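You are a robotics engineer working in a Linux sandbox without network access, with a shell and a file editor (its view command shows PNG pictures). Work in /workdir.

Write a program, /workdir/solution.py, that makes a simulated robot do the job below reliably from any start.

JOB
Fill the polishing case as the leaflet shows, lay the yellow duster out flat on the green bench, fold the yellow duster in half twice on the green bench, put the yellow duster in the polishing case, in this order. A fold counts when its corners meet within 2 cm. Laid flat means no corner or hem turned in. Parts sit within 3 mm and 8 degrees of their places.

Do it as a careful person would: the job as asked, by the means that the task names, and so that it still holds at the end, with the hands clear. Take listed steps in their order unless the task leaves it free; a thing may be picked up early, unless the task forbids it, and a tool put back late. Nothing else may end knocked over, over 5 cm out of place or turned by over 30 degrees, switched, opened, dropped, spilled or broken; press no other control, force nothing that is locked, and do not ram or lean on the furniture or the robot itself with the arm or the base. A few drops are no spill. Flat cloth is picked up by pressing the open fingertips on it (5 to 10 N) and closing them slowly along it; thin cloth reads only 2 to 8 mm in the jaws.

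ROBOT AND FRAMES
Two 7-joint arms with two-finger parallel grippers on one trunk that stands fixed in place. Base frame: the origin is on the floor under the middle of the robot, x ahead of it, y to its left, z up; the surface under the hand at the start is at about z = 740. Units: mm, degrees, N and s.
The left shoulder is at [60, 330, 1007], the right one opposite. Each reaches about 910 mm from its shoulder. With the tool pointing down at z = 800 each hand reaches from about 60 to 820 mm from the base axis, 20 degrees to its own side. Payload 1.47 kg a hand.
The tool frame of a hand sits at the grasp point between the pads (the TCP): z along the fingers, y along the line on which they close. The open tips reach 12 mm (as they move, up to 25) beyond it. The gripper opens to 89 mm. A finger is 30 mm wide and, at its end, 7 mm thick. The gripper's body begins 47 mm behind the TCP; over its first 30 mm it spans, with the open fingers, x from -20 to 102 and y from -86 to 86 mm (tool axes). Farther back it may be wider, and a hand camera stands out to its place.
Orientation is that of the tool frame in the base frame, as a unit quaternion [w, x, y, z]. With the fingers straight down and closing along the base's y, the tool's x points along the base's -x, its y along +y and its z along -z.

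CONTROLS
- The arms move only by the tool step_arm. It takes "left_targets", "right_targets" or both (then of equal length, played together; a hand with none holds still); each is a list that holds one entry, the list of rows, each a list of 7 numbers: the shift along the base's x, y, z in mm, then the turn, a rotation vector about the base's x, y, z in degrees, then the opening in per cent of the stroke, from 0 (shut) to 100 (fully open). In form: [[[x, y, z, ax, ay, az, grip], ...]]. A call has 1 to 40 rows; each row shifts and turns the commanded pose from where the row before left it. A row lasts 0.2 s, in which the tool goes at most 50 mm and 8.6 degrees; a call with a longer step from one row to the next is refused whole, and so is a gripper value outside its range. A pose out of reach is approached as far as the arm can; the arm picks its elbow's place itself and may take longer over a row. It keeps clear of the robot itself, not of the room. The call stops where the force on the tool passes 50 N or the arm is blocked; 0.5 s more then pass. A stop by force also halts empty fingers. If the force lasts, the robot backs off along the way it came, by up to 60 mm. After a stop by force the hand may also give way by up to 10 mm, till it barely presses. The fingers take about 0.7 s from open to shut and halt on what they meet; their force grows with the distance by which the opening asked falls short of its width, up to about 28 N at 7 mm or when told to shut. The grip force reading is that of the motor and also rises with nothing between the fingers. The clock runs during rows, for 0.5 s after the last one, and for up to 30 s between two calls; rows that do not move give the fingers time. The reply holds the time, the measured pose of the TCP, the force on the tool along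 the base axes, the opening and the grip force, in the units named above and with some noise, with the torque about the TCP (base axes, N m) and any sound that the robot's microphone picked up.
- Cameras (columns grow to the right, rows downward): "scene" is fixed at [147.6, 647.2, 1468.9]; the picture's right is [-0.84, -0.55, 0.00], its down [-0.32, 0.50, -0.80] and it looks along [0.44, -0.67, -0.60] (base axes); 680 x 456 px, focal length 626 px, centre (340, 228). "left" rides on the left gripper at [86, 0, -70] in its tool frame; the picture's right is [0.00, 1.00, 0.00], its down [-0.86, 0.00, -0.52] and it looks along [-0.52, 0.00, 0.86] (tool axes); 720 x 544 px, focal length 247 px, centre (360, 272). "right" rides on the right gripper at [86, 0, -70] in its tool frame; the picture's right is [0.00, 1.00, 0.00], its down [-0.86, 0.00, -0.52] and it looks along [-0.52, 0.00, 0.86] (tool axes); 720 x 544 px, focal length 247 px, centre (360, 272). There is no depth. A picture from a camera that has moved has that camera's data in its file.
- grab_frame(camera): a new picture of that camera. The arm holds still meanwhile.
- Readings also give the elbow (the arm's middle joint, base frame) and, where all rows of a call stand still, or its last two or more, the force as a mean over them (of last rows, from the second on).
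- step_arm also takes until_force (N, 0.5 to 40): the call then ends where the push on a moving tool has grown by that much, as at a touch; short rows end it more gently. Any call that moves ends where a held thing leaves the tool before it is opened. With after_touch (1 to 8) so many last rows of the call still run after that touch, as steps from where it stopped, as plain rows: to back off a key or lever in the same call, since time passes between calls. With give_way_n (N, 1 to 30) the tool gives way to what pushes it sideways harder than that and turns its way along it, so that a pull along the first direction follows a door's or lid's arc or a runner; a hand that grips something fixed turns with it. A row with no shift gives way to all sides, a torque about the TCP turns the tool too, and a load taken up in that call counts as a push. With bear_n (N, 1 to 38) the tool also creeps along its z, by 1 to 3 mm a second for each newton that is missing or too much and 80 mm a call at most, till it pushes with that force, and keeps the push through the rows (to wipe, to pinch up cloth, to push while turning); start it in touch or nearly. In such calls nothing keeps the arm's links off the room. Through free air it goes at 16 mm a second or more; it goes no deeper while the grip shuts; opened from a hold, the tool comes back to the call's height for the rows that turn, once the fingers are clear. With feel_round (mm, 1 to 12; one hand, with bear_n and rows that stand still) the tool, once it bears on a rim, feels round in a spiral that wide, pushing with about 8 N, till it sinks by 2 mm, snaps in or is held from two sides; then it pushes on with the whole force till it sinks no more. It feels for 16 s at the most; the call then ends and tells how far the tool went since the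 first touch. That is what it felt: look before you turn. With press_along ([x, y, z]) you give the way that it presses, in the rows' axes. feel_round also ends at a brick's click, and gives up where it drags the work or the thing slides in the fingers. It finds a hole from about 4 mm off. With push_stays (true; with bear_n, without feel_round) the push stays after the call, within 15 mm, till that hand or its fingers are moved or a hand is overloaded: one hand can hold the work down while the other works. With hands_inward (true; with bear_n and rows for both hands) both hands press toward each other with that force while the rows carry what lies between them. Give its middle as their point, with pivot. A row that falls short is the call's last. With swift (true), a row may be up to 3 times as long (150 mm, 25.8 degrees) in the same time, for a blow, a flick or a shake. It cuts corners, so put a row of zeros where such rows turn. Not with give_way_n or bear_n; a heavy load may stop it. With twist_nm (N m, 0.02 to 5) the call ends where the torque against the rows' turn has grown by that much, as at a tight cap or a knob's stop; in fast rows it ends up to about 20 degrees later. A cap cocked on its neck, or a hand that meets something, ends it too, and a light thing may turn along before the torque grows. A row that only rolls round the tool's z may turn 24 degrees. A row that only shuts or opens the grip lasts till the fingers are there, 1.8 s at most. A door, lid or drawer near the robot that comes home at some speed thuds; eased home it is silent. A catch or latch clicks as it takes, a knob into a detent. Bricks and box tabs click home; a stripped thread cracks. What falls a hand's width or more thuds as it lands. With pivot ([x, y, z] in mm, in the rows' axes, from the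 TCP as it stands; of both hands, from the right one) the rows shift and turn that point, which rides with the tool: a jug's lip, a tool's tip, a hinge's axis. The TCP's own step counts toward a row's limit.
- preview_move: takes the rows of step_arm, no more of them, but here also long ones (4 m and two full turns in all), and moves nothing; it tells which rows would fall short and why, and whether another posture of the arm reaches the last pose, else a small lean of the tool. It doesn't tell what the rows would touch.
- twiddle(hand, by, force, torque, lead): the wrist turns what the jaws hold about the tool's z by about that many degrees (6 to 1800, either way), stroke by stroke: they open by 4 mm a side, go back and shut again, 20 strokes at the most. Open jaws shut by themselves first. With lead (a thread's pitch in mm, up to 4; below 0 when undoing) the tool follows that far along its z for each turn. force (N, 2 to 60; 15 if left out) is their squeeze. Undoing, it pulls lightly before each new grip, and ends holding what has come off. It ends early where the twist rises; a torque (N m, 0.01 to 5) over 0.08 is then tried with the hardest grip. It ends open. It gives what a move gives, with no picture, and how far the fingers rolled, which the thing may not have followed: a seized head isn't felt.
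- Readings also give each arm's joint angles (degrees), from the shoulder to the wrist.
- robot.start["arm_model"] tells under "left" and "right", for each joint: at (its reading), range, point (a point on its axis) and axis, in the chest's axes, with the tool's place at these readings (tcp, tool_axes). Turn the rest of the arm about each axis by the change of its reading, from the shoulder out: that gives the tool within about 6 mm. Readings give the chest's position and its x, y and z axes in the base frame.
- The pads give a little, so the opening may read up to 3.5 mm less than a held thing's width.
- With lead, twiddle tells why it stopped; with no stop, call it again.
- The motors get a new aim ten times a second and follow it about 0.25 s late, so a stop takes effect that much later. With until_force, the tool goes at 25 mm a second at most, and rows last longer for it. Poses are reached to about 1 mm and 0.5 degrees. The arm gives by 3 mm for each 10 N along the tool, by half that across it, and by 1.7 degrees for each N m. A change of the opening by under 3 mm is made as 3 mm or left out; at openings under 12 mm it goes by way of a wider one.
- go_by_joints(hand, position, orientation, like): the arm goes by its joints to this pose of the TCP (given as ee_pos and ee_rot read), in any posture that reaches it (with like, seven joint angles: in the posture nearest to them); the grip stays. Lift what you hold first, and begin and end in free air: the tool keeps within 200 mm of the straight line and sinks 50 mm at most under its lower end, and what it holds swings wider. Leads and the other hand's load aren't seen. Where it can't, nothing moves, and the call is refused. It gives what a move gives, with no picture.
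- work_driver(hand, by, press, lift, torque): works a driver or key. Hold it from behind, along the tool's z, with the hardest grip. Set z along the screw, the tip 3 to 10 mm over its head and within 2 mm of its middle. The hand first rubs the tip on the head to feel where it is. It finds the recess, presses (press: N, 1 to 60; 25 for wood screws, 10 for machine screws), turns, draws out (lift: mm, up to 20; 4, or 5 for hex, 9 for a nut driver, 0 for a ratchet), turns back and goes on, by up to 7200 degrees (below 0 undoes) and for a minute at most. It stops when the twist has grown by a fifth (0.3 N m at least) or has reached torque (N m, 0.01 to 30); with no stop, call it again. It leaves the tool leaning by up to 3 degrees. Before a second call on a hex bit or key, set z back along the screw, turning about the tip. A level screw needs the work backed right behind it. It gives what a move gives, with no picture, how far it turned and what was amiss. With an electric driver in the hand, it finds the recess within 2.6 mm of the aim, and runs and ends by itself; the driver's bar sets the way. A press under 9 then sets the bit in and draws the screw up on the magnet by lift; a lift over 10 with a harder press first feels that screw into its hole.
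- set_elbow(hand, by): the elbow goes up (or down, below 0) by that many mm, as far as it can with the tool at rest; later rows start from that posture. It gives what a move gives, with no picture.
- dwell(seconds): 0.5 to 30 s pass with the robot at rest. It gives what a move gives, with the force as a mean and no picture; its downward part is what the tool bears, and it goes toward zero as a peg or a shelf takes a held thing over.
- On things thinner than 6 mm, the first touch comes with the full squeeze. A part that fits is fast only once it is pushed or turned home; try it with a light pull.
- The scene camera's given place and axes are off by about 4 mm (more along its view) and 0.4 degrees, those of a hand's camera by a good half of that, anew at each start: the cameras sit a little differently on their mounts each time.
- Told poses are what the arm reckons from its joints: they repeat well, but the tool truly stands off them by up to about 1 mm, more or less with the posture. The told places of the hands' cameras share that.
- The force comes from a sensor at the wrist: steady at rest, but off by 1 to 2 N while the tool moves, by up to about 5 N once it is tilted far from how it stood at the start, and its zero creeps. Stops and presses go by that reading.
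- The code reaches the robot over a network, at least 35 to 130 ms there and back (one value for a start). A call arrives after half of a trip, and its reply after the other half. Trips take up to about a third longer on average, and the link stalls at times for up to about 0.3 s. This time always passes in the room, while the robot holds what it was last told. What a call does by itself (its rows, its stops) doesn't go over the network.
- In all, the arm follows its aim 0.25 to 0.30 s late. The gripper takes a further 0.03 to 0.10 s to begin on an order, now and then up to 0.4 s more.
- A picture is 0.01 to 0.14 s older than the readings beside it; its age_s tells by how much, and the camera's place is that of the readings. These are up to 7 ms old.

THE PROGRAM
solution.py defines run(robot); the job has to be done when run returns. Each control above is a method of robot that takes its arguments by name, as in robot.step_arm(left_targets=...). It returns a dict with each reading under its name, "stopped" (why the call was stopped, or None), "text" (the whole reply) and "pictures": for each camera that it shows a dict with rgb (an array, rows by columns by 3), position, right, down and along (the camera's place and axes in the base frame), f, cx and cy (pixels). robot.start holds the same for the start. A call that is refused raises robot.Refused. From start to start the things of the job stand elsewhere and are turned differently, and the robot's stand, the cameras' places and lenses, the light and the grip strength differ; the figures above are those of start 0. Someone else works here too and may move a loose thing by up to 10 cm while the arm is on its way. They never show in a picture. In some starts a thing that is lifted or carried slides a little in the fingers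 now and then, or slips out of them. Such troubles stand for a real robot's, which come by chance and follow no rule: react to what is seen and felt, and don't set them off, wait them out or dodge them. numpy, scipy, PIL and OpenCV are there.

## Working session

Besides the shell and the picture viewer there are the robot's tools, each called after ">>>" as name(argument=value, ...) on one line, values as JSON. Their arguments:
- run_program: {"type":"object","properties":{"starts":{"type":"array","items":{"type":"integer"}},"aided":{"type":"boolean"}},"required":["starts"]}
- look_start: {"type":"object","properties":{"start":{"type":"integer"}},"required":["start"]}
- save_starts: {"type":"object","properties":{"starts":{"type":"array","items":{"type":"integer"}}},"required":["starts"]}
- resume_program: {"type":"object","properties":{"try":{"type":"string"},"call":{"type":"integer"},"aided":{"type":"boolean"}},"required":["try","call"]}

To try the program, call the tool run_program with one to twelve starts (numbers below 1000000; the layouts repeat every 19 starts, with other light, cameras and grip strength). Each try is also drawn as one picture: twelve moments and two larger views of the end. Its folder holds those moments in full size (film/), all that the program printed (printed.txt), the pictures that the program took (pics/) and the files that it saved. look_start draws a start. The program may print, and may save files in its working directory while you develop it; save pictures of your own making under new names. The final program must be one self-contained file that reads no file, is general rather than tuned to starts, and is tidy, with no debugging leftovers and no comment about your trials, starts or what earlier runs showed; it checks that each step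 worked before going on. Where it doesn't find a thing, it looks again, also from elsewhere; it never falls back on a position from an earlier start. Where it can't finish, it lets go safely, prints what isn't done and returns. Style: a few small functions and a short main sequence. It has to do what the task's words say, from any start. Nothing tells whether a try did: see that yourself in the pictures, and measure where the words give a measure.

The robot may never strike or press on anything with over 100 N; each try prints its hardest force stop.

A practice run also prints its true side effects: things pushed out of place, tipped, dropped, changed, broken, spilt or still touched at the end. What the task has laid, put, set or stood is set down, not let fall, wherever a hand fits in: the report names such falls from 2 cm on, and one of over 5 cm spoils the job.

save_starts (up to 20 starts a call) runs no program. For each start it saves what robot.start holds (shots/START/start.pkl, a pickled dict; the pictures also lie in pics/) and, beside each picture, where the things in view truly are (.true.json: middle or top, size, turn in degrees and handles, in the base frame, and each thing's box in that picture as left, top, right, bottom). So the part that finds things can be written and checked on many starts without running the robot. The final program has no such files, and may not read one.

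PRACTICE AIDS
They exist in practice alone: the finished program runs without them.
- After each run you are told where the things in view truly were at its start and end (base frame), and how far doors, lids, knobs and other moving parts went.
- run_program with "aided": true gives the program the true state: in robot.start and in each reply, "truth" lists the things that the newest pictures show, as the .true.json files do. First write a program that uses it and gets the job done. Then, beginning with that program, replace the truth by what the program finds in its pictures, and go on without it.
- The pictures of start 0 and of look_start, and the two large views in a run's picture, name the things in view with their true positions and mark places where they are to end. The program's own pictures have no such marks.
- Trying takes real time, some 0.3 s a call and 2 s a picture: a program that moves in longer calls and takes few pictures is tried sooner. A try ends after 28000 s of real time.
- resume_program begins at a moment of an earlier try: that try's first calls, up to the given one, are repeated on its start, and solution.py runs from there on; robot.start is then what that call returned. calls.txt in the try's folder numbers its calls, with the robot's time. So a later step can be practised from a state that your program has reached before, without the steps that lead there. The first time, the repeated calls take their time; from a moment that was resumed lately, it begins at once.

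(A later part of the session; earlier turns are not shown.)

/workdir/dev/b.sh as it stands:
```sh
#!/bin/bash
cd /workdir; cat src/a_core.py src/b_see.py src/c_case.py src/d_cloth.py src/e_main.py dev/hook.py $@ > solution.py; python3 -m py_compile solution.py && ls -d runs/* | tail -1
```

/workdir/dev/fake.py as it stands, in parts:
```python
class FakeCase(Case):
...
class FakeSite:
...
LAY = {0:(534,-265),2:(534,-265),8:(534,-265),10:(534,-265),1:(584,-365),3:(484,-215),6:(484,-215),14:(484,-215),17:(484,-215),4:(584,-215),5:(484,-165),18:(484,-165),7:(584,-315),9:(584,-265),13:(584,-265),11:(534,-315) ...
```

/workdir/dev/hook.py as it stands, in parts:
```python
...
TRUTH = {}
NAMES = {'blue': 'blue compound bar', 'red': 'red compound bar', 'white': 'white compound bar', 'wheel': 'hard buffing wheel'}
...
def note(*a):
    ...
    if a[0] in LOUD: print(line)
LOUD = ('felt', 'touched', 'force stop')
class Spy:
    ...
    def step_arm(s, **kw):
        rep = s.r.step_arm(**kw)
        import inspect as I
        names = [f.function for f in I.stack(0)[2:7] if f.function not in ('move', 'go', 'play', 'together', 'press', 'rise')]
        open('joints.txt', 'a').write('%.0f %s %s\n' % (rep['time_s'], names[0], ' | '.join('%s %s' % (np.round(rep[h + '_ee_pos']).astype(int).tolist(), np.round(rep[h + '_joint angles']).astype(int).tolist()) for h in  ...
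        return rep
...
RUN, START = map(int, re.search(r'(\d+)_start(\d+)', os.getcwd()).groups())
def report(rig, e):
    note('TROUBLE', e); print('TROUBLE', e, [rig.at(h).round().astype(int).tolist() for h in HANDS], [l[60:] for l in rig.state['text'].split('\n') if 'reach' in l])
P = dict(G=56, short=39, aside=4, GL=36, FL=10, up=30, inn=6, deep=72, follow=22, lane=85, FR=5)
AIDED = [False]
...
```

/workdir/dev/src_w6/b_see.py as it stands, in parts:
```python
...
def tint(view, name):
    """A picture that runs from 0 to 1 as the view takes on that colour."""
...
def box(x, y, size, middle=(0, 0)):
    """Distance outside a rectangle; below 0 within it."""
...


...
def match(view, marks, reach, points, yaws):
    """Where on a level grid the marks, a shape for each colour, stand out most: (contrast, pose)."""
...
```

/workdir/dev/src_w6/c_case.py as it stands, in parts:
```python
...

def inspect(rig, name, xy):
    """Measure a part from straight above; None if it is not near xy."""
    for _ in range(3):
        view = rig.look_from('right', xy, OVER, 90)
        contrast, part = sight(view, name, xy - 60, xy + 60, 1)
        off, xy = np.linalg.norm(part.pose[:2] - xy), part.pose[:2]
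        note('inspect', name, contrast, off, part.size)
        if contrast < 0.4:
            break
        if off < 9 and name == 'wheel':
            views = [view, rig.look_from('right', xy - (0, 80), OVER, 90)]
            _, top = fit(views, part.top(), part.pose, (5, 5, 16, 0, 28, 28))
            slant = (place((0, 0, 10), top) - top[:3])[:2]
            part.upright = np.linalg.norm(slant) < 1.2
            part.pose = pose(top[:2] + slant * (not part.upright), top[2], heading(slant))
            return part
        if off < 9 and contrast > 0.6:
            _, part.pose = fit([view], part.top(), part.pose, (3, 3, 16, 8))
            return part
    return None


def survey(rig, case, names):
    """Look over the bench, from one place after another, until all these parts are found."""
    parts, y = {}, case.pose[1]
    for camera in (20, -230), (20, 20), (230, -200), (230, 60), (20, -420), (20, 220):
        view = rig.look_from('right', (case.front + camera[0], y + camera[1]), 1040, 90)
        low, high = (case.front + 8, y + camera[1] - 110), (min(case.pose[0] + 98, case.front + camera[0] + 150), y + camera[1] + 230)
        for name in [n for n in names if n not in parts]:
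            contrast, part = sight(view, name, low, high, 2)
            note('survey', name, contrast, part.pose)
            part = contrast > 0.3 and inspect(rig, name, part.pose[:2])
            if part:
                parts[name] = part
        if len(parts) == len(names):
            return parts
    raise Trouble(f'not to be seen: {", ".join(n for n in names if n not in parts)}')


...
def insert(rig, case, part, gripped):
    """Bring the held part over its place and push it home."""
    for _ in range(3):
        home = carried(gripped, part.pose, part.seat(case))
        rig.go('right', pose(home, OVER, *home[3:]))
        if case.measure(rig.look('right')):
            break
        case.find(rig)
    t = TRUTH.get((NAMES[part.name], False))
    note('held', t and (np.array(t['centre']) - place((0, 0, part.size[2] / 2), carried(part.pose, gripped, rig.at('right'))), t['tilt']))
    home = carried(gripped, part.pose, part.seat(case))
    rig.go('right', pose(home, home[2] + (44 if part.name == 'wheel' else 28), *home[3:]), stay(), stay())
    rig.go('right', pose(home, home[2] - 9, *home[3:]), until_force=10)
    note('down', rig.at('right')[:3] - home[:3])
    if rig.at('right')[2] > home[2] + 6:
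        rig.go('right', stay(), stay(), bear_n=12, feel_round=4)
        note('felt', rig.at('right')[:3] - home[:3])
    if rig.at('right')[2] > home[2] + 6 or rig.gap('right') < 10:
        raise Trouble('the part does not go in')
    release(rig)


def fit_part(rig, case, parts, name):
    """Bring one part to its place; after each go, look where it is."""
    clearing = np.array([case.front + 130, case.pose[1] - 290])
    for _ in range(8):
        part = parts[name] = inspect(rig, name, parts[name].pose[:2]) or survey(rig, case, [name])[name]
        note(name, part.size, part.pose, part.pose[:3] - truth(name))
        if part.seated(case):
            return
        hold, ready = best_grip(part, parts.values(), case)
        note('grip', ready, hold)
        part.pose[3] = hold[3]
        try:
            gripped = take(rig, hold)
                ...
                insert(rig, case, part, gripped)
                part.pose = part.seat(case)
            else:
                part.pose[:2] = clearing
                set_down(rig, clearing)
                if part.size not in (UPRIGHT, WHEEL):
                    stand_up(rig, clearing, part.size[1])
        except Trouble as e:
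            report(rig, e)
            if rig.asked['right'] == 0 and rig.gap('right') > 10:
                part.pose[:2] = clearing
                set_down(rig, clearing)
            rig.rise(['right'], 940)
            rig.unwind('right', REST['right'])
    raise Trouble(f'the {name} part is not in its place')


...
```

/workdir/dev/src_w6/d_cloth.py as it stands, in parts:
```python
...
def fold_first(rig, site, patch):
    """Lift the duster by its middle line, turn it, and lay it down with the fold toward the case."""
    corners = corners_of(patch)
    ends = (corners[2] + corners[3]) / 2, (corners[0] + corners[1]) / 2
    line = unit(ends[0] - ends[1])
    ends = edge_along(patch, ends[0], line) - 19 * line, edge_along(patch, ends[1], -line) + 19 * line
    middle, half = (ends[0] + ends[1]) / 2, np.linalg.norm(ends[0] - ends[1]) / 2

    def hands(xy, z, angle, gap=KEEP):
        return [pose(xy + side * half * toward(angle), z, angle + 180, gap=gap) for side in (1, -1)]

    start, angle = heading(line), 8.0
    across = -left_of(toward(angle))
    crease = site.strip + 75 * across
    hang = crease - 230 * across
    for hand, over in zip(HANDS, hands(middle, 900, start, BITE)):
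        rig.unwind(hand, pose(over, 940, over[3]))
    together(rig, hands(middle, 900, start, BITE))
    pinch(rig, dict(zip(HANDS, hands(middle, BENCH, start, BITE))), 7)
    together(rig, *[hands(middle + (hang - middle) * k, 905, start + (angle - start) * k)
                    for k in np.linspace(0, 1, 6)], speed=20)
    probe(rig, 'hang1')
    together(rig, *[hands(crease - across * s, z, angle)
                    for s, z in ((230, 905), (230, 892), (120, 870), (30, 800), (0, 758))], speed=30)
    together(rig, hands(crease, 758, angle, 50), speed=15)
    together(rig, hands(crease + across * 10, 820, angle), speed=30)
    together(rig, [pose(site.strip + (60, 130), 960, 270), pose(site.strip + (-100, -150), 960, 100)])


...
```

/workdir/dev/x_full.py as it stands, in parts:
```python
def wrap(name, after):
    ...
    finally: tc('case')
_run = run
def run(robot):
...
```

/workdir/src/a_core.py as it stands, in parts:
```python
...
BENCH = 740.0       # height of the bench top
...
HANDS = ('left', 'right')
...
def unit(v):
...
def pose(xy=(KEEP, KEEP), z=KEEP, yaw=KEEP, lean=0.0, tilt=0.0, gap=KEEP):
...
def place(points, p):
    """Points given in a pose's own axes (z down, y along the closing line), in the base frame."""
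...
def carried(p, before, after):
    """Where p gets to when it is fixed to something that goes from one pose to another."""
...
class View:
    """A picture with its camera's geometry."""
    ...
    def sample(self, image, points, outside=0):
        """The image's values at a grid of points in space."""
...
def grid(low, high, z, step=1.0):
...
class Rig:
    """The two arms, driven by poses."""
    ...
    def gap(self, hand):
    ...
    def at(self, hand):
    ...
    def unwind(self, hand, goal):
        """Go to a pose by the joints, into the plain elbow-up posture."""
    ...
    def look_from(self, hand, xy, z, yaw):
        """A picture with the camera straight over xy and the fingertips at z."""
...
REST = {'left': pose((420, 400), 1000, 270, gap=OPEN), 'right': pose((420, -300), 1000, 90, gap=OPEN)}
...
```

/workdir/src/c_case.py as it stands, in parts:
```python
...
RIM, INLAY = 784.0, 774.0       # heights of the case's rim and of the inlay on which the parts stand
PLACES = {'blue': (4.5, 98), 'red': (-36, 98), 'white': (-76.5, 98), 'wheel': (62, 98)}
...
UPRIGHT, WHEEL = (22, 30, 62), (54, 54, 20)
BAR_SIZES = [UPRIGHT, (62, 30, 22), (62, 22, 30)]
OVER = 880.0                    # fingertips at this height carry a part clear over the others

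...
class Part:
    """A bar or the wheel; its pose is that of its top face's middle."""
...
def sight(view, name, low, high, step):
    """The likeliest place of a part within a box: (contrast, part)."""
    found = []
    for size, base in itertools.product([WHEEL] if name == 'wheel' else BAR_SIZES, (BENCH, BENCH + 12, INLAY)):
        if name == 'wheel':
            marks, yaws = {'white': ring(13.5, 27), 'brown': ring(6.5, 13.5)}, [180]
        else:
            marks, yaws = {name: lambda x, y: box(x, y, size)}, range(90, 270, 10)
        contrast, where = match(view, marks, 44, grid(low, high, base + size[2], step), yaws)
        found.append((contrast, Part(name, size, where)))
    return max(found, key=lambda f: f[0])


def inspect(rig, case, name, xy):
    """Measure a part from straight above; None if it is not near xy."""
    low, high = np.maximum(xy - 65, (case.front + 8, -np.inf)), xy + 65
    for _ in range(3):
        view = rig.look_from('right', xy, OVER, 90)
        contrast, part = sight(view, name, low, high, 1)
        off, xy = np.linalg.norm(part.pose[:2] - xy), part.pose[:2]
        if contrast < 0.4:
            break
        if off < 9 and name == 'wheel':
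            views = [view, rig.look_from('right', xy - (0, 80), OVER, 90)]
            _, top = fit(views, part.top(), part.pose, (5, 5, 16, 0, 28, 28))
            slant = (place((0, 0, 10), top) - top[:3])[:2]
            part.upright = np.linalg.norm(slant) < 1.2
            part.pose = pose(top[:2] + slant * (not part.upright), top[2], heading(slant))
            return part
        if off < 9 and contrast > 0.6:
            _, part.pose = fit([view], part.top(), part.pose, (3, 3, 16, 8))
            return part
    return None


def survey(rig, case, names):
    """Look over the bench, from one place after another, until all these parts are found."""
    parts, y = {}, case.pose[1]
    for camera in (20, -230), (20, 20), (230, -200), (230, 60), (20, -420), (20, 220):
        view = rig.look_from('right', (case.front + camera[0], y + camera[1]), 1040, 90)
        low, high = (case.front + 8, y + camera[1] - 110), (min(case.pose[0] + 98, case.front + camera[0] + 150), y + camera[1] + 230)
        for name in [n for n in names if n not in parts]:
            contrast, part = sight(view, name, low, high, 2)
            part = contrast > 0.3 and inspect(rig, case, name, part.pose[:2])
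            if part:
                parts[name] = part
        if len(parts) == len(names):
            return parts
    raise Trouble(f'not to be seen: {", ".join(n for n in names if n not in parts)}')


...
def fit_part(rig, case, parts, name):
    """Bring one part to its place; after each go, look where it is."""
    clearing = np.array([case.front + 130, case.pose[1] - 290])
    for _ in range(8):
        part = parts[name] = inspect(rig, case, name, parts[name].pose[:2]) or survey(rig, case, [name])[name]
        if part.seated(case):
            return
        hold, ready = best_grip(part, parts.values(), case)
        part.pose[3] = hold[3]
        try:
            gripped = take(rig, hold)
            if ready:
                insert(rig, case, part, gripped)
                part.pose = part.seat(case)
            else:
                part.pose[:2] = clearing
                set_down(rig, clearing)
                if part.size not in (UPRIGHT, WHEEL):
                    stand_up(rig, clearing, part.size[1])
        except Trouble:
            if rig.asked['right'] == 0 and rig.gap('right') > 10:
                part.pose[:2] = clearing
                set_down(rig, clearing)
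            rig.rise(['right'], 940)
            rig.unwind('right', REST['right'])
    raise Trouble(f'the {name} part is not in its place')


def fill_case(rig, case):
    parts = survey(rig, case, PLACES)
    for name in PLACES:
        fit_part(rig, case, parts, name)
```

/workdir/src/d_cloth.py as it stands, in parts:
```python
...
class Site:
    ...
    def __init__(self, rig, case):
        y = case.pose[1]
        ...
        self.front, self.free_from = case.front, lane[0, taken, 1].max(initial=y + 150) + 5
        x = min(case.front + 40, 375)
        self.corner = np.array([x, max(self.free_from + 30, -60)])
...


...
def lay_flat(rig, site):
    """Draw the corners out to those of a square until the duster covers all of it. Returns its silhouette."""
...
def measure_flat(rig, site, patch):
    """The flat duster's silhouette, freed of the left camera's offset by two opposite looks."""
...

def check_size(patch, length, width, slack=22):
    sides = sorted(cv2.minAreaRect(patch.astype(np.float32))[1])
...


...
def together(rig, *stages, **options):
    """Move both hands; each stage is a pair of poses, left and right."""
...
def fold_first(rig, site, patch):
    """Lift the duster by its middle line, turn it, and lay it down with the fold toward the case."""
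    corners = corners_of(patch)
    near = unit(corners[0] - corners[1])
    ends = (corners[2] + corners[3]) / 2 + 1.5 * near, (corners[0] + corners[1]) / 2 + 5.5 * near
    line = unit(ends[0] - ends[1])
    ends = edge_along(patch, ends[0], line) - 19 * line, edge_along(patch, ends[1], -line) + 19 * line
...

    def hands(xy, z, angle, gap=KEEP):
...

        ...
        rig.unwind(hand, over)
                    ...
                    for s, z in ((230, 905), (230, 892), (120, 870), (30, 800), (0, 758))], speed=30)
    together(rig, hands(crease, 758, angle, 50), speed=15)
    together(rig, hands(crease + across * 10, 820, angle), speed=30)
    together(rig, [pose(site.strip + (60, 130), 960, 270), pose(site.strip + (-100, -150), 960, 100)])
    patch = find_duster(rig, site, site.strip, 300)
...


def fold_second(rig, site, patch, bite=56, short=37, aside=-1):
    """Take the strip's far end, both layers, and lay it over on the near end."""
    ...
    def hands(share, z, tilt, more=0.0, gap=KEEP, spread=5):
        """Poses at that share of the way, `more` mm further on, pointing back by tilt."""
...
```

View /workdir/runs/131_start40/film.png

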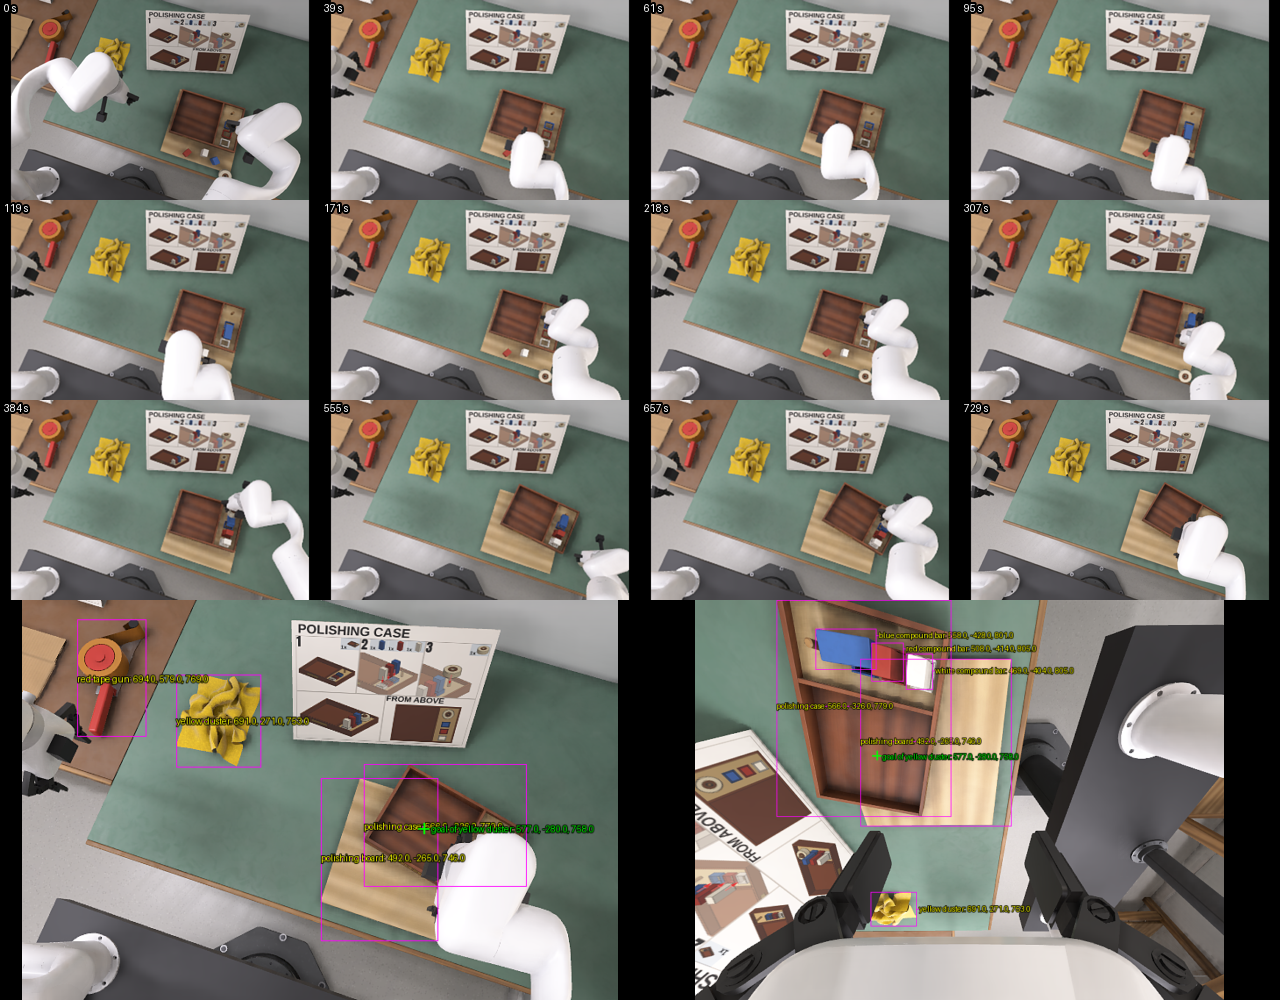

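View /workdir/runs/131_start54/film.png

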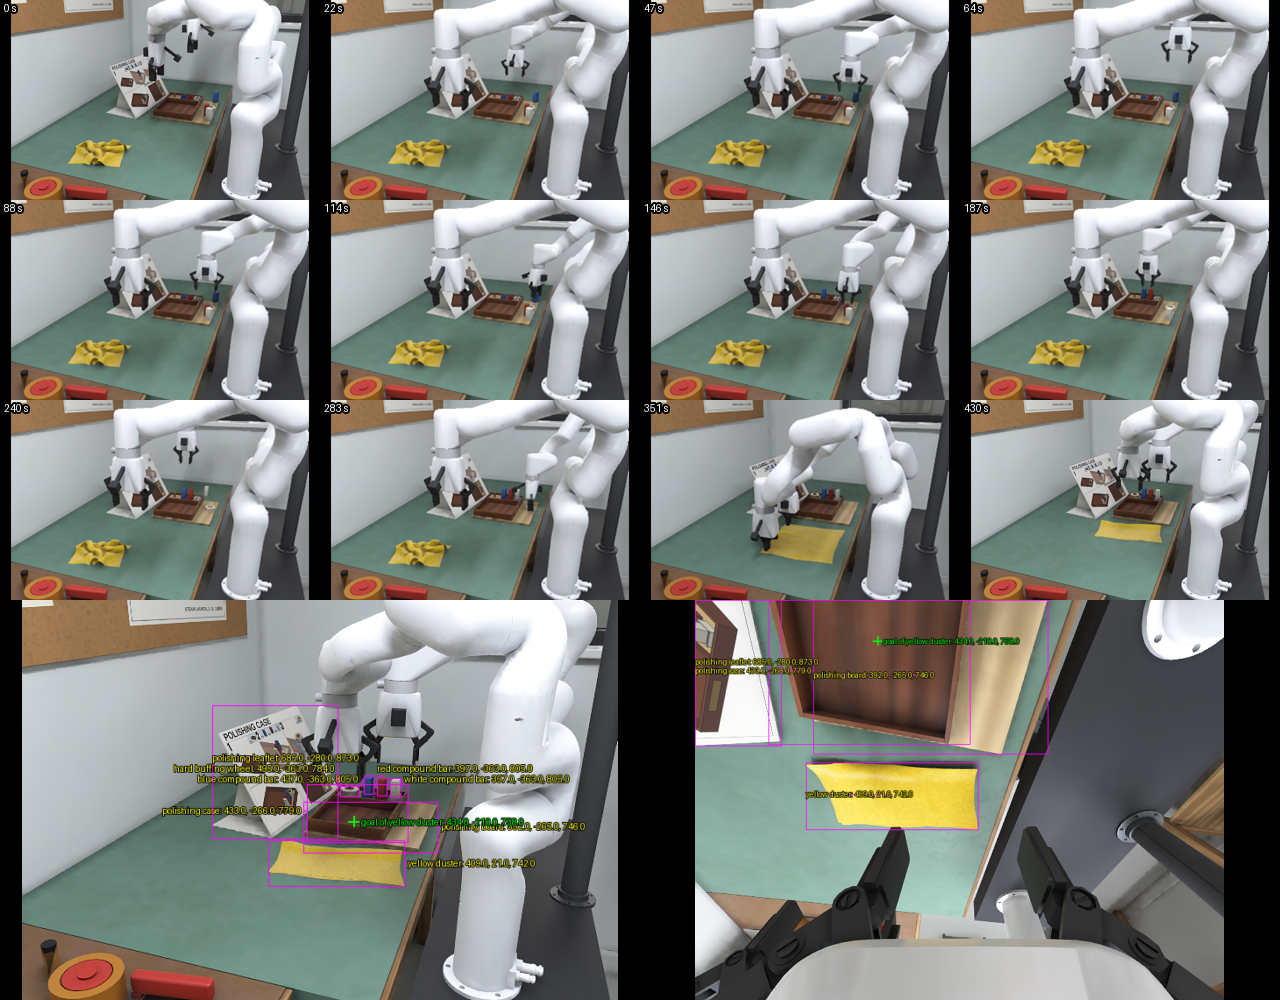

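```bash
cd /workdir; sed -n '40,110p' runs/131_start40/calls.txt | cut -c1-170; ls runs/131_start40/pics | grep png | tr '\n' ' '
```

```text
40 56.5 s step_arm
41 57.7 s step_arm
42 57.8 s grab_frame
43 59.0 s step_arm
44 60.0 s step_arm
45 61.3 s step_arm
46 61.4 s grab_frame
47 62.7 s step_arm
48 64.3 s step_arm
49 65.5 s step_arm
50 65.6 s grab_frame
51 66.5 s step_arm
52 67.7 s step_arm
53 68.9 s step_arm
54 69.0 s grab_frame
55 70.4 s step_arm
56 72.0 s step_arm
57 73.2 s step_arm
58 73.3 s grab_frame
59 76.2 s step_arm
60 78.2 s step_arm
61 79.6 s step_arm
62 80.8 s step_arm
63 82.8 s step_arm
64 84.0 s step_arm
65 84.1 s grab_frame
66 86.2 s step_arm
67 88.3 s step_arm
68 89.8 s step_arm
69 92.5 s go_by_joints
70 93.4 s step_arm
71 95.0 s step_arm
72 96.2 s step_arm
73 96.3 s grab_frame
74 98.1 s step_arm
75 99.7 s step_arm
76 100.9 s step_arm
77 101.0 s grab_frame
78 102.0 s step_arm
79 104.7 s step_arm
80 105.9 s step_arm
81 106.0 s grab_frame
82 107.2 s step_arm
83 108.4 s step_arm
84 109.6 s step_arm
85 109.7 s grab_frame
86 110.8 s step_arm
87 111.8 s step_arm
88 113.1 s step_arm
89 113.2 s grab_frame
90 114.9 s step_arm
91 116.7 s step_arm
92 117.9 s step_arm
93 118.0 s grab_frame
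94 119.0 s step_arm
95 121.6 s step_arm
96 122.8 s step_arm
97 122.9 s grab_frame
98 124.0 s step_arm
99 126.3 s step_arm
100 127.6 s step_arm
101 127.7 s grab_frame
102 128.9 s step_arm
103 129.9 s step_arm
104 131.1 s step_arm
105 131.2 s grab_frame
106 135.5 s step_arm
107 137.5 s step_arm
108 138.9 s step_arm
109 140.2 s step_arm
110 141.2 s step_arm
000_left.png 000_right.png 000_scene.png 008_right.png 013_right.png 018_right.png 023_right.png 028_right.png 032_right.png 037_right.png 042_right.png 046_right.png 051_right.png 056_right.png 060_right.png 065_right.png 070_right.png 079_right.png 089_right.png 094_right.png 098_right.png 103_right.png 108_right.png 112_right.png 117_right.png 122_right.png 126_right.png 134_right.png 144_right.png 152_right.png 161_right.png 169_right.png 178_right.png 186_right.png 195_right.png 203_right.png 212_right.png 216_right.png 224_right.png 234_right.png 238_right.png 246_right.png 256_right.png 260_right.png 264_right.png 279_right.png 283_right.png 290_right.png 306_right.png 311_right.png 318_right.png 333_right.png 338_right.png 345_right.png 360_right.png 364_right.png 372_right.png 387_right.png 391_right.png 398_right.png 414_right.png 418_right.png 425_right.png 440_right.png 444_right.png 451_right.png 
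```

```bash
cd /workdir; python3 - <<'E'
s=open('dev/src_w6/c_case.py').read()
s=s.replace('''def inspect(rig, name, xy):
    """Measure a part from straight above; None if it is not near xy."""
    for _ in range(3):
        view = rig.look_from('right', xy, OVER, 90)
        contrast, part = sight(view, name, xy - 60, xy + 60, 1)
''','''def inspect(rig, case, name, xy):
    """Measure a part from straight above; None if it is not near xy."""
    low, high = np.maximum(xy - 65, (case.front + 8, -np.inf)), xy + 65
    for _ in range(3):
        view = rig.look_from('right', xy, OVER, 90)
        contrast, part = sight(view, name, low, high, 1)
''')
s=s.replace("inspect(rig, name, part.pose[:2])","inspect(rig, case, name, part.pose[:2])").replace("inspect(rig, name, parts[name].pose[:2])","inspect(rig, case, name, parts[name].pose[:2])")
s=s.replace("""    t = TRUTH.get((NAMES[part.name], False))
    note('held', t and (np.array(t['centre']) - place((0, 0, part.size[2] / 2), carried(part.pose, gripped, rig.at('right'))), t['tilt']))
""","""    note('held', held_error(rig, part, gripped), rig.gap('right'))
""").replace("report(rig, e)","note('TROUBLE', e)")
open('src/c_case.py','w').write(s)
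h=open('dev/hook.py').read()
h=h.replace("LOUD = ('felt', 'touched', 'force stop')","LOUD = ('felt', 'touched', 'force stop', 'TROUBLE')")
h=h.replace("""' | '.join('%s %s' % (np.round(rep[h + '_ee_pos']).astype(int).tolist(), np.round(rep[h + '_joint angles']).astype(int).tolist()) for h in HANDS).replace(',', '')))""",
"""' | '.join('%s g%.1f %s' % (np.round(rep[h + '_ee_pos']).astype(int).tolist(), rep[h + '_finger_gap'], np.round(rep[h + '_joint angles']).astype(int).tolist()) for h in HANDS).replace(',', '') + ' ' + str(rep['stopped'] or '')))""")
h+='''def held_error(rig, part, gripped):
    t = TRUTH.get((NAMES[part.name], False))
    return t and (np.array(t['centre']) - place((0, 0, part.size[2] / 2), carried(part.pose, gripped, rig.at('right'))), t['tilt'])
'''
open('dev/hook.py','w').write(h)
E
cat > dev/t.sh <<'E'
#!/bin/bash
# tidy build
cd /workdir; cat src/a_core.py src/b_see.py src/c_case.py src/d_cloth.py src/e_main.py | sed -E '/^\s*note\(/d; s/except Trouble as e:/except Trouble:/' > solution.py; python3 -m py_compile solution.py && ls -d runs/* | tail -1
E
sed -i 's/def check_size(patch, length, width, slack=22)/def check_size(patch, length, width, slack=32)/' src/d_cloth.py
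dev/b.sh dev/x_full.py
```

```text
runs/131_start54
```

>>> run_program(starts=[40,54], aided=true)

```text
start 40: the program ran to its end; ended at 455 s after 260 calls; force stops 0; side effects: none; picture: runs/132_start40/film.png
truly, at the start (base frame, mm): white compound bar middle [389.0, -290.0, 783.0], turned 0.0 degrees; red compound bar middle [366.0, -218.0, 783.0], turned 150.0 degrees; blue compound bar middle [371.0, -341.0, 783.0], turned 42.0 degrees; hard buffing wheel middle [327.0, -404.0, 758.0], turned 8.0 degrees; yellow duster middle [691.0, 271.0, 753.0], its own corners [[583.0, 189.0, 741.0], [800.0, 207.0, 741.0], [787.0, 363.0, 741.0], [585.0, 349.0, 741.0]], 39% lying open; green bench top [695.0, -192.0, 740.0], turned -90.0 degrees; polishing case top [534.0, -218.0, 758.0], turned -90.0 degrees; polishing case middle [534.0, -265.0, 779.0], turned -90.0 degrees; polishing board middle [492.0, -265.0, 746.0], turned -90.0 degrees
truly, at the end (base frame, mm): white compound bar middle [459.0, -362.0, 805.0], turned -91.0 degrees; red compound bar middle [499.0, -363.0, 805.0], turned 89.0 degrees; blue compound bar middle [539.0, -363.0, 805.0], turned 89.0 degrees; hard buffing wheel middle [596.0, -364.0, 784.0], turned 42.0 degrees; yellow duster middle [540.0, -206.0, 762.0], its own corners [[443.0, -157.0, 760.0], [460.0, -150.0, 759.0], [467.0, -153.0, 762.0], [453.0, -164.0, 764.0]], 27% lying open; green bench top [695.0, -192.0, 740.0], turned -90.0 degrees; polishing case top [536.0, -217.0, 758.0], turned -91.0 degrees; polishing case middle [536.0, -265.0, 779.0], turned -91.0 degrees; polishing board middle [492.0, -265.0, 746.0], turned -90.0 degrees; polishing leaflet middle [838.0, -98.0, 873.0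], turned -75.0 degrees
felt [-0.5, 1.0, -0.2]
felt [-1.6, 1.3, 0.6]
set down; ssssflat seen-true [[-1, 2], [0, -2], [2, 1], [2, 2]] area 1.00
pinch 2.5 5.6; size [165.0, 324.0] 1.04 fold1 bottom-top near (26, -28) far (9, -1) len 301
pinch 5.9 4.0; size [160.0, 178.0] 1.14 fold2 spread 40 T1,T2,B2 - B1 [[-37, 16, 1], [-33, 16, 8], [-29, 17, 7]]
case spread 24 T1,T2,B2 - B1 [[-17, -7, 1], [-7, -14, 5], [7, -3, 3]]
Not done: put it in the case (the duster does not lie within the case)

start 54: the program ran to its end; ended at 422 s after 267 calls; force stops 0; side effects: none; picture: runs/132_start54/film.png
truly, at the start (base frame, mm): white compound bar middle [254.0, -163.0, 783.0], turned -33.0 degrees; red compound bar middle [274.0, -208.0, 783.0], turned -90.0 degrees; blue compound bar middle [259.0, -423.0, 783.0], turned -118.0 degrees; hard buffing wheel middle [269.0, -290.0, 762.0], turned 18.0 degrees; yellow duster middle [614.0, 292.0, 753.0], its own corners [[521.0, 194.0, 741.0], [732.0, 246.0, 741.0], [694.0, 398.0, 741.0], [498.0, 352.0, 741.0]], 40% lying open; green bench top [595.0, -192.0, 740.0], turned -90.0 degrees; polishing case top [434.0, -217.0, 758.0], turned -90.0 degrees; polishing case middle [434.0, -265.0, 779.0], turned -90.0 degrees; polishing board middle [392.0, -265.0, 746.0], turned -90.0 degrees; polishing leaflet middle [685.0, -280.0, 873.0], turned -97.0 degrees
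truly, at the end (base frame, mm): white compound bar middle [358.0, -363.0, 805.0], turned -90.0 degrees; red compound bar middle [398.0, -363.0, 805.0], turned -89.0 degrees; blue compound bar middle [438.0, -363.0, 805.0], turned -90.0 degrees; hard buffing wheel middle [496.0, -363.0, 784.0], turned 8.0 degrees; yellow duster middle [322.0, 10.0, 744.0], its own corners [[247.0, 69.0, 741.0], [256.0, 63.0, 741.0], [241.0, 72.0, 752.0], [237.0, 82.0, 744.0]], 30% lying open; green bench top [595.0, -192.0, 740.0], turned -90.0 degrees; polishing case top [434.0, -217.0, 758.0], turned -90.0 degrees; polishing board middle [392.0, -265.0, 746.0], turned -90.0 degrees; polishing case middle [434.0, -265.0, 779.0], turned -90.0 degrees
set down; TROUBLE in insert the right hand did not get there: stopped in row 5 (right hand): the held thing left the tool; the commanded pose is now the measured one
TROUBLE the right hand did not get there: stopped in row 5 (right hand): the held thing left the tool; the commanded pose is now the measured one
ssssflat seen-true [[0, -3], [1, -3], [0, -2], [1, -3]] area 1.00
pinch 2.0 2.4; size [161.0, 317.0] 1.04 fold1 bottom-top near (6, -9) far (7, -6) len 302
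pinch 5.6 2.4; Not done: fold it twice, put it in the case (the left hand did not get there: out of reach)
```

```bash
cd /workdir; cat > dev/pm.py <<'E'
import cv2,glob,numpy as np,sys
d=sys.argv[1]; cols=int(sys.argv[2]); sc=float(sys.argv[3]); pick=eval(sys.argv[4]); crop=eval(sys.argv[5]) if len(sys.argv)>5 else (0,380,160,560)
ims=[]
for i in pick:
    f=glob.glob(f'runs/{d}/pics/{i:03d}_*.png')[0]; im=np.ascontiguousarray(cv2.imread(f)[crop[0]:crop[1],crop[2]:crop[3]]); im=cv2.resize(im,None,fx=sc,fy=sc,interpolation=cv2.INTER_AREA if sc<1 else cv2.INTER_CUBIC)
    cv2.putText(im,str(i),(5,14),0,0.5,(0,0,255),1); ims.append(im)
while len(ims)%cols: ims.append(ims[0]*0)
cv2.imwrite('dev/a.png',np.vstack([np.hstack(ims[i:i+cols]) for i in range(0,len(ims),cols)]))
E
python3 dev/pm.py 131_start40 6 0.55 "[79,89,98,126,134,144,152,161,169,178,195,203,212,216,224,234,260,279,290,306,318,333,345,372]"; grep -n "reach\|fold_second" runs/132_start54/joints.txt | tail -4
```

```text
208:409 fold_second [265 55 779] g4.4 [-16 -41 102 167 9 3 176] | [286 -61 777] g2.8 [23 34 50 168 48 -67 94] 
209:411 fold_second [267 54 787] g40.4 [-14 -41 100 167 9 3 176] | [290 -61 784] g39.6 [22 32 51 168 48 -66 93] 
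210:414 fold_second [228 49 827] g40.4 [9 -48 87 167 22 20 168] | [251 -65 826] g39.6 [62 4 29 175 64 -43 103] 
211:416 fold_second [272 54 842] g0.0 [5 -31 63 162 25 24 141] | [282 -60 838] g0.0 [52 -8 23 160 101 -14 50] 
```

View /workdir/dev/a.png

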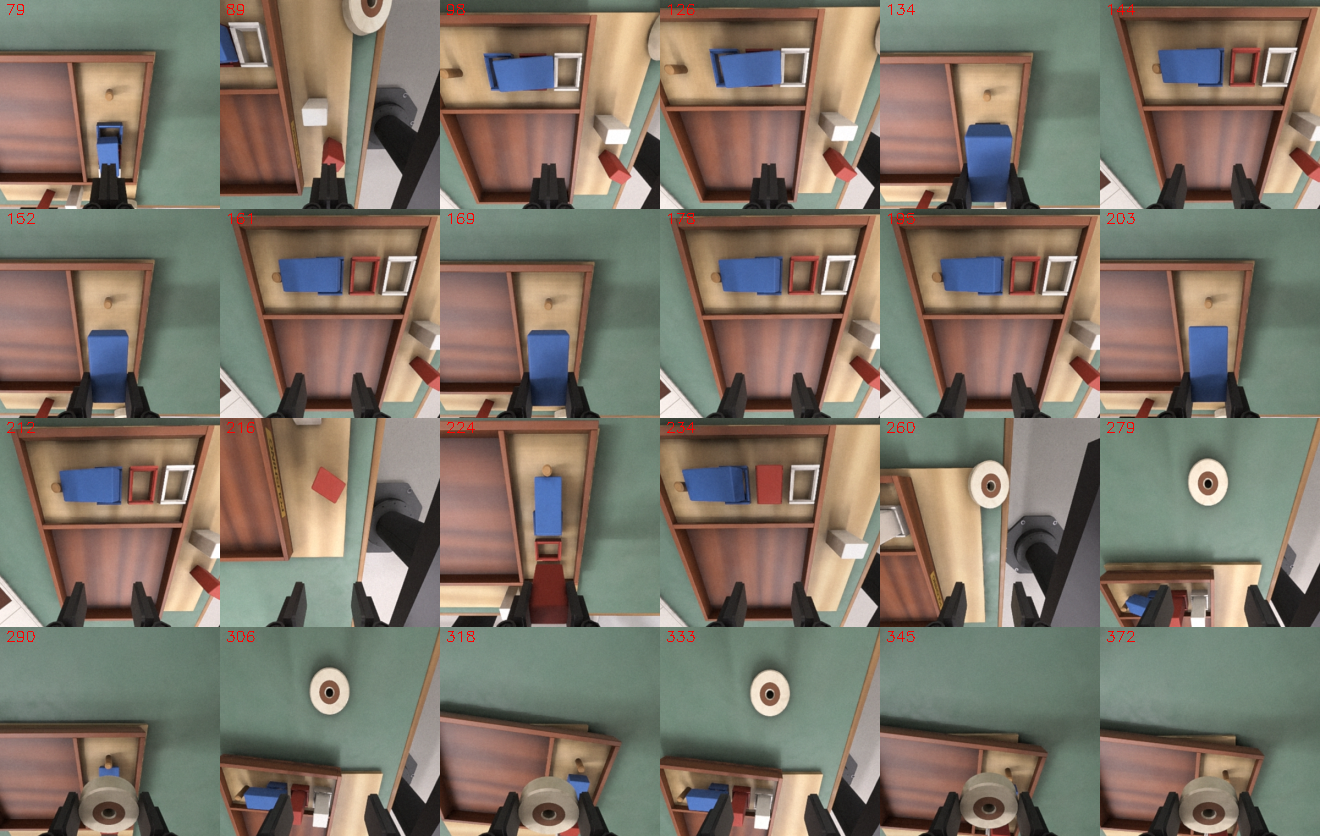

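```bash
cd /workdir; cat > dev/lib.py <<'E'
import json,glob,numpy as np,cv2,sys
src=''.join(open('/workdir/src/%s.py'%f).read() for f in ('a_core','b_see','c_case','d_cloth'))
def note(*a): pass
exec(src)
def load(run,i):
    f=glob.glob(f'/workdir/runs/{run}/pics/{i:03d}_*.png')[0]
    j=json.load(open(f[:-4]+'.json'))
    return f,j
E
python3 - <<'E'
exec(open('/workdir/dev/lib.py').read())
f,j=load('131_start40',161); print(j)
E
```

```text
{'position': [539.9, -365.0, 974.0], 'right': [-1.0, -0.0036, -0.0041], 'down': [-0.0052, 0.8539, 0.5203], 'along': [0.0015, 0.5203, -0.8539], 'f': 246.7, 'cx': 360.0, 'cy': 272.0, 'age_s': 0.099}
```

```bash
cd /workdir; cat >> dev/lib.py <<'E'
def view_of(run,i):
    f,j=load(run,i); j['rgb']=cv2.imread(f)[:,:,::-1]; return View(j)
E
python3 - <<'E'
exec(open('/workdir/dev/lib.py').read())
ims=[]
for i,name in ((98,'blue'),(126,'blue'),(144,'blue'),(161,'blue'),(212,'blue'),(234,'red'),(216,'red'),(256,'white')):
    v=view_of('131_start40',i); xy=v.origin[:2]
    out=[]
    for size in BAR_SIZES:
      for base in (BENCH,BENCH+12,INLAY):
        c,w=match(v,{name:lambda x,y:box(x,y,size)},44,grid(xy-60,xy+60,base+size[2],1),range(90,270,10))
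        out.append('%.2f'%c)
    print(i,out)
    g=grid(xy-70,xy+70,800,.5)
    ims.append(np.vstack([v.sample(v.rgb,g)[:,:,::-1],np.dstack([v.sample(tint(v,name),g)*255]*3)]))
cv2.imwrite('dev/a.png',cv2.resize(np.hstack(ims),None,fx=.6,fy=.6,interpolation=cv2.INTER_AREA))
E
```

```text
98 ['0.64', '0.70', '0.73', '0.47', '0.47', '0.57', '0.46', '0.47', '0.47']
126 ['0.63', '0.69', '0.68', '0.47', '0.47', '0.57', '0.46', '0.47', '0.52']
144 ['0.71', '0.71', '0.76', '0.51', '0.50', '0.62', '0.49', '0.49', '0.49']
161 ['0.71', '0.71', '0.76', '0.50', '0.49', '0.62', '0.49', '0.48', '0.49']
212 ['0.71', '0.69', '0.75', '0.50', '0.50', '0.61', '0.48', '0.48', '0.54']
234 ['0.74', '0.69', '0.95', '0.54', '0.60', '0.59', '0.46', '0.44', '0.39']
216 ['0.94', '0.89', '0.67', '0.55', '0.49', '0.39', '0.42', '0.45', '0.47']
256 ['0.74', '0.68', '0.95', '0.56', '0.63', '0.60', '0.47', '0.45', '0.41'][ WARN:0@2.726] global loadsave.cpp:1063 imwrite_ Unsupported depth image for selected encoder is fallbacked to CV_8U.
```

View /workdir/dev/a.png

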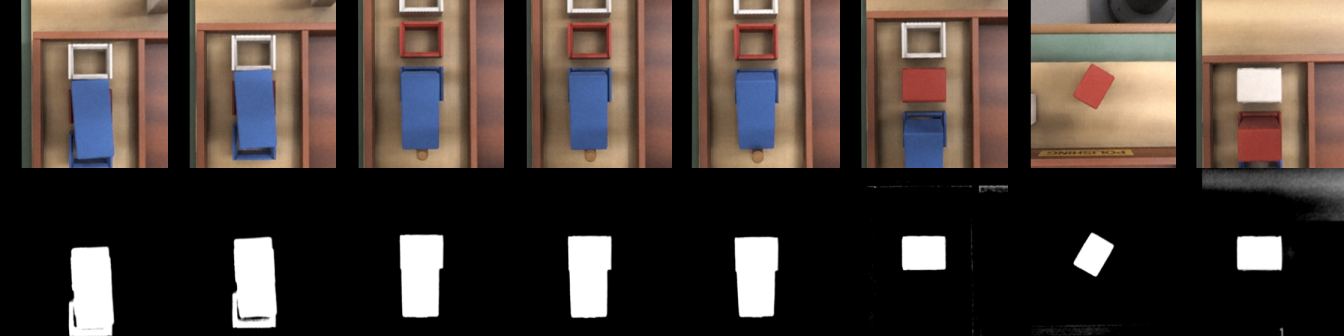

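```bash
cd /workdir; python3 - <<'E'
import glob,collections,numpy as np
D=collections.defaultdict(list)
for f in glob.glob('runs/*/notes.txt'):
    for l in open(f):
        t=l.split()
        if t[0]=='inspect' and len(t)==7 and float(t[3])<9: D[t[1],' '.join(t[4:])].append(float(t[2]))
for k,v in sorted(D.items()): print(k,len(v),np.round(np.percentile(v,[0,5,25,50,100]),2))
exec(open('/workdir/dev/lib.py').read())
for i,name in ((98,'blue'),(126,'blue'),(144,'blue'),(212,'blue'),(234,'red'),(216,'red'),(256,'white')):
    v=view_of('131_start40',i); xy=v.origin[:2]
    out=[]
    for size in BAR_SIZES:
      for base in (BENCH,BENCH+12,INLAY-10,INLAY,INLAY+16):
        c,w=match(v,{name:lambda x,y:box(x,y,size)},44,grid(xy-65,xy+65,base+size[2],1),range(90,270,10))
        out.append('%.2f'%c)
      out.append('|')
    print(i,*out)
E
```

```text
('blue', '22 30 62') 43 [0.91 0.92 0.93 0.95 0.99]
('blue', '62 22 30') 2 [0.93 0.93 0.94 0.94 0.95]
('blue', '62 30 22') 2 [0.91 0.91 0.91 0.91 0.91]
('red', '22 30 62') 53 [0.34 0.36 0.9  0.92 0.96]
('red', '62 30 22') 2 [0.9  0.9  0.9  0.91 0.92]
('wheel', '54 54 20') 61 [0.52 0.62 0.73 0.76 0.89]
('white', '22 30 62') 44 [0.78 0.82 0.88 0.92 0.99]
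('white', '62 30 22') 2 [0.89 0.89 0.9  0.92 0.94]
98 0.64 0.70 0.70 0.73 0.77 | 0.47 0.48 0.50 0.57 0.68 | 0.46 0.47 0.47 0.47 0.52 |
126 0.63 0.69 0.69 0.68 0.77 | 0.47 0.47 0.50 0.57 0.73 | 0.46 0.47 0.48 0.52 0.50 |
144 0.71 0.71 0.74 0.76 0.79 | 0.51 0.50 0.54 0.62 0.86 | 0.49 0.49 0.49 0.49 0.62 |
212 0.71 0.69 0.73 0.75 0.78 | 0.50 0.50 0.56 0.61 0.88 | 0.48 0.48 0.49 0.54 0.63 |
234 0.74 0.69 0.89 0.95 0.80 | 0.54 0.60 0.62 0.59 0.49 | 0.46 0.44 0.41 0.39 0.44 |
216 0.94 0.89 0.76 0.67 0.55 | 0.55 0.49 0.44 0.39 0.33 | 0.42 0.45 0.47 0.47 0.40 |
256 0.74 0.68 0.87 0.95 0.82 | 0.56 0.63 0.64 0.60 0.51 | 0.47 0.45 0.43 0.41 0.46 |
```

```bash
cd /workdir; python3 - <<'E'
s=open('src/c_case.py').read()
s=s.replace("itertools.product([WHEEL] if name == 'wheel' else BAR_SIZES, (BENCH, BENCH + 12, INLAY)):","itertools.product([WHEEL] if name == 'wheel' else BAR_SIZES, LEVELS):")
s=s.replace("""        found.append((contrast, Part(name, size, where)))
    return max(found, key=lambda f: f[0])
""","""        found.append((contrast, Part(name, size, where)))
    return max(found, key=lambda f: f[0] - 0.1 * f[1].upright)      # a lying bar's end looks like an upright one
""")
s=s.replace("OVER = 880.0 ","LEVELS = BENCH, BENCH + 12, INLAY, INLAY + 16       # bench, board, inlay, the sockets' tops\nOVER = 880.0 ")
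s=s.replace("""    for name in PLACES:
        fit_part(rig, case, parts, name)""","""    for name in [*PLACES] * 2:      # the second round finds what a later part has disturbed
        fit_part(rig, case, parts, name)""")
open('src/c_case.py','w').write(s)
s=open('src/d_cloth.py').read()
s=s.replace("""    near = unit(corners[0] - corners[1])
    ends = (corners[2] + corners[3]) / 2 + 1.5 * near, (corners[0] + corners[1]) / 2 + 5.5 * near
""","""    ends = (corners[2] + corners[3]) / 2, (corners[0] + corners[1]) / 2
""")
s=s.replace("x = min(case.front + 40, 375)","x = np.clip(case.front + 40, 285, 375)")
s=s.replace("""    together(rig, hands(crease, 758, angle, 50), speed=15)
    together(rig, hands(crease + across * 10, 820, angle), speed=30)
""","""    together(rig, hands(crease, 758, angle, P['g1']), speed=15)
    together(rig, *[hands(crease + across * s, z, angle) for s, z in P['wipe1']], speed=10)
""")
open('src/d_cloth.py','w').write(s)
h=open('dev/hook.py').read()
h=re.sub(r"P = dict\(.*\)\n","P = dict(g1=30, wipe1=((8, 748), (50, 746), (55, 820)))\n",h) if (re:=__import__('re')) else h
open('dev/hook.py','w').write(h)
f=open('dev/fake.py').read().replace("x = min(case.front + 40, 375)","x = np.clip(case.front + 40, 285, 375)")
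open('dev/fake.py','w').write(f)
x=open('dev/x_full.py').read()
open('dev/wrap.py','w').write(x[:x.index('_run = run')])
open('dev/x_full.py','w').write(x[x.index('_run = run'):])
E
cat > dev/x_c.py <<'E'
def run(robot):
    rig = Rig(Spy(robot)); AIDED[0] = 'truth' in robot.start
    case = FakeCase(*LAY[START % 19]); site = FakeSite(case)
    try:
        for h in HANDS: rig.unwind(h, REST[h])
        patch = measure_flat(rig, site, lay_flat(rig, site))
        patch = fold_first(rig, site, patch)
        patch = fold_second(rig, site, patch)
    except Trouble as e: report(rig, e)
E
sed -i 's/dev\/hook.py \$@/dev\/hook.py dev\/wrap.py dev\/fake.py $@/' dev/b.sh; dev/b.sh dev/x_c.py
```

```text
runs/132_start54
```

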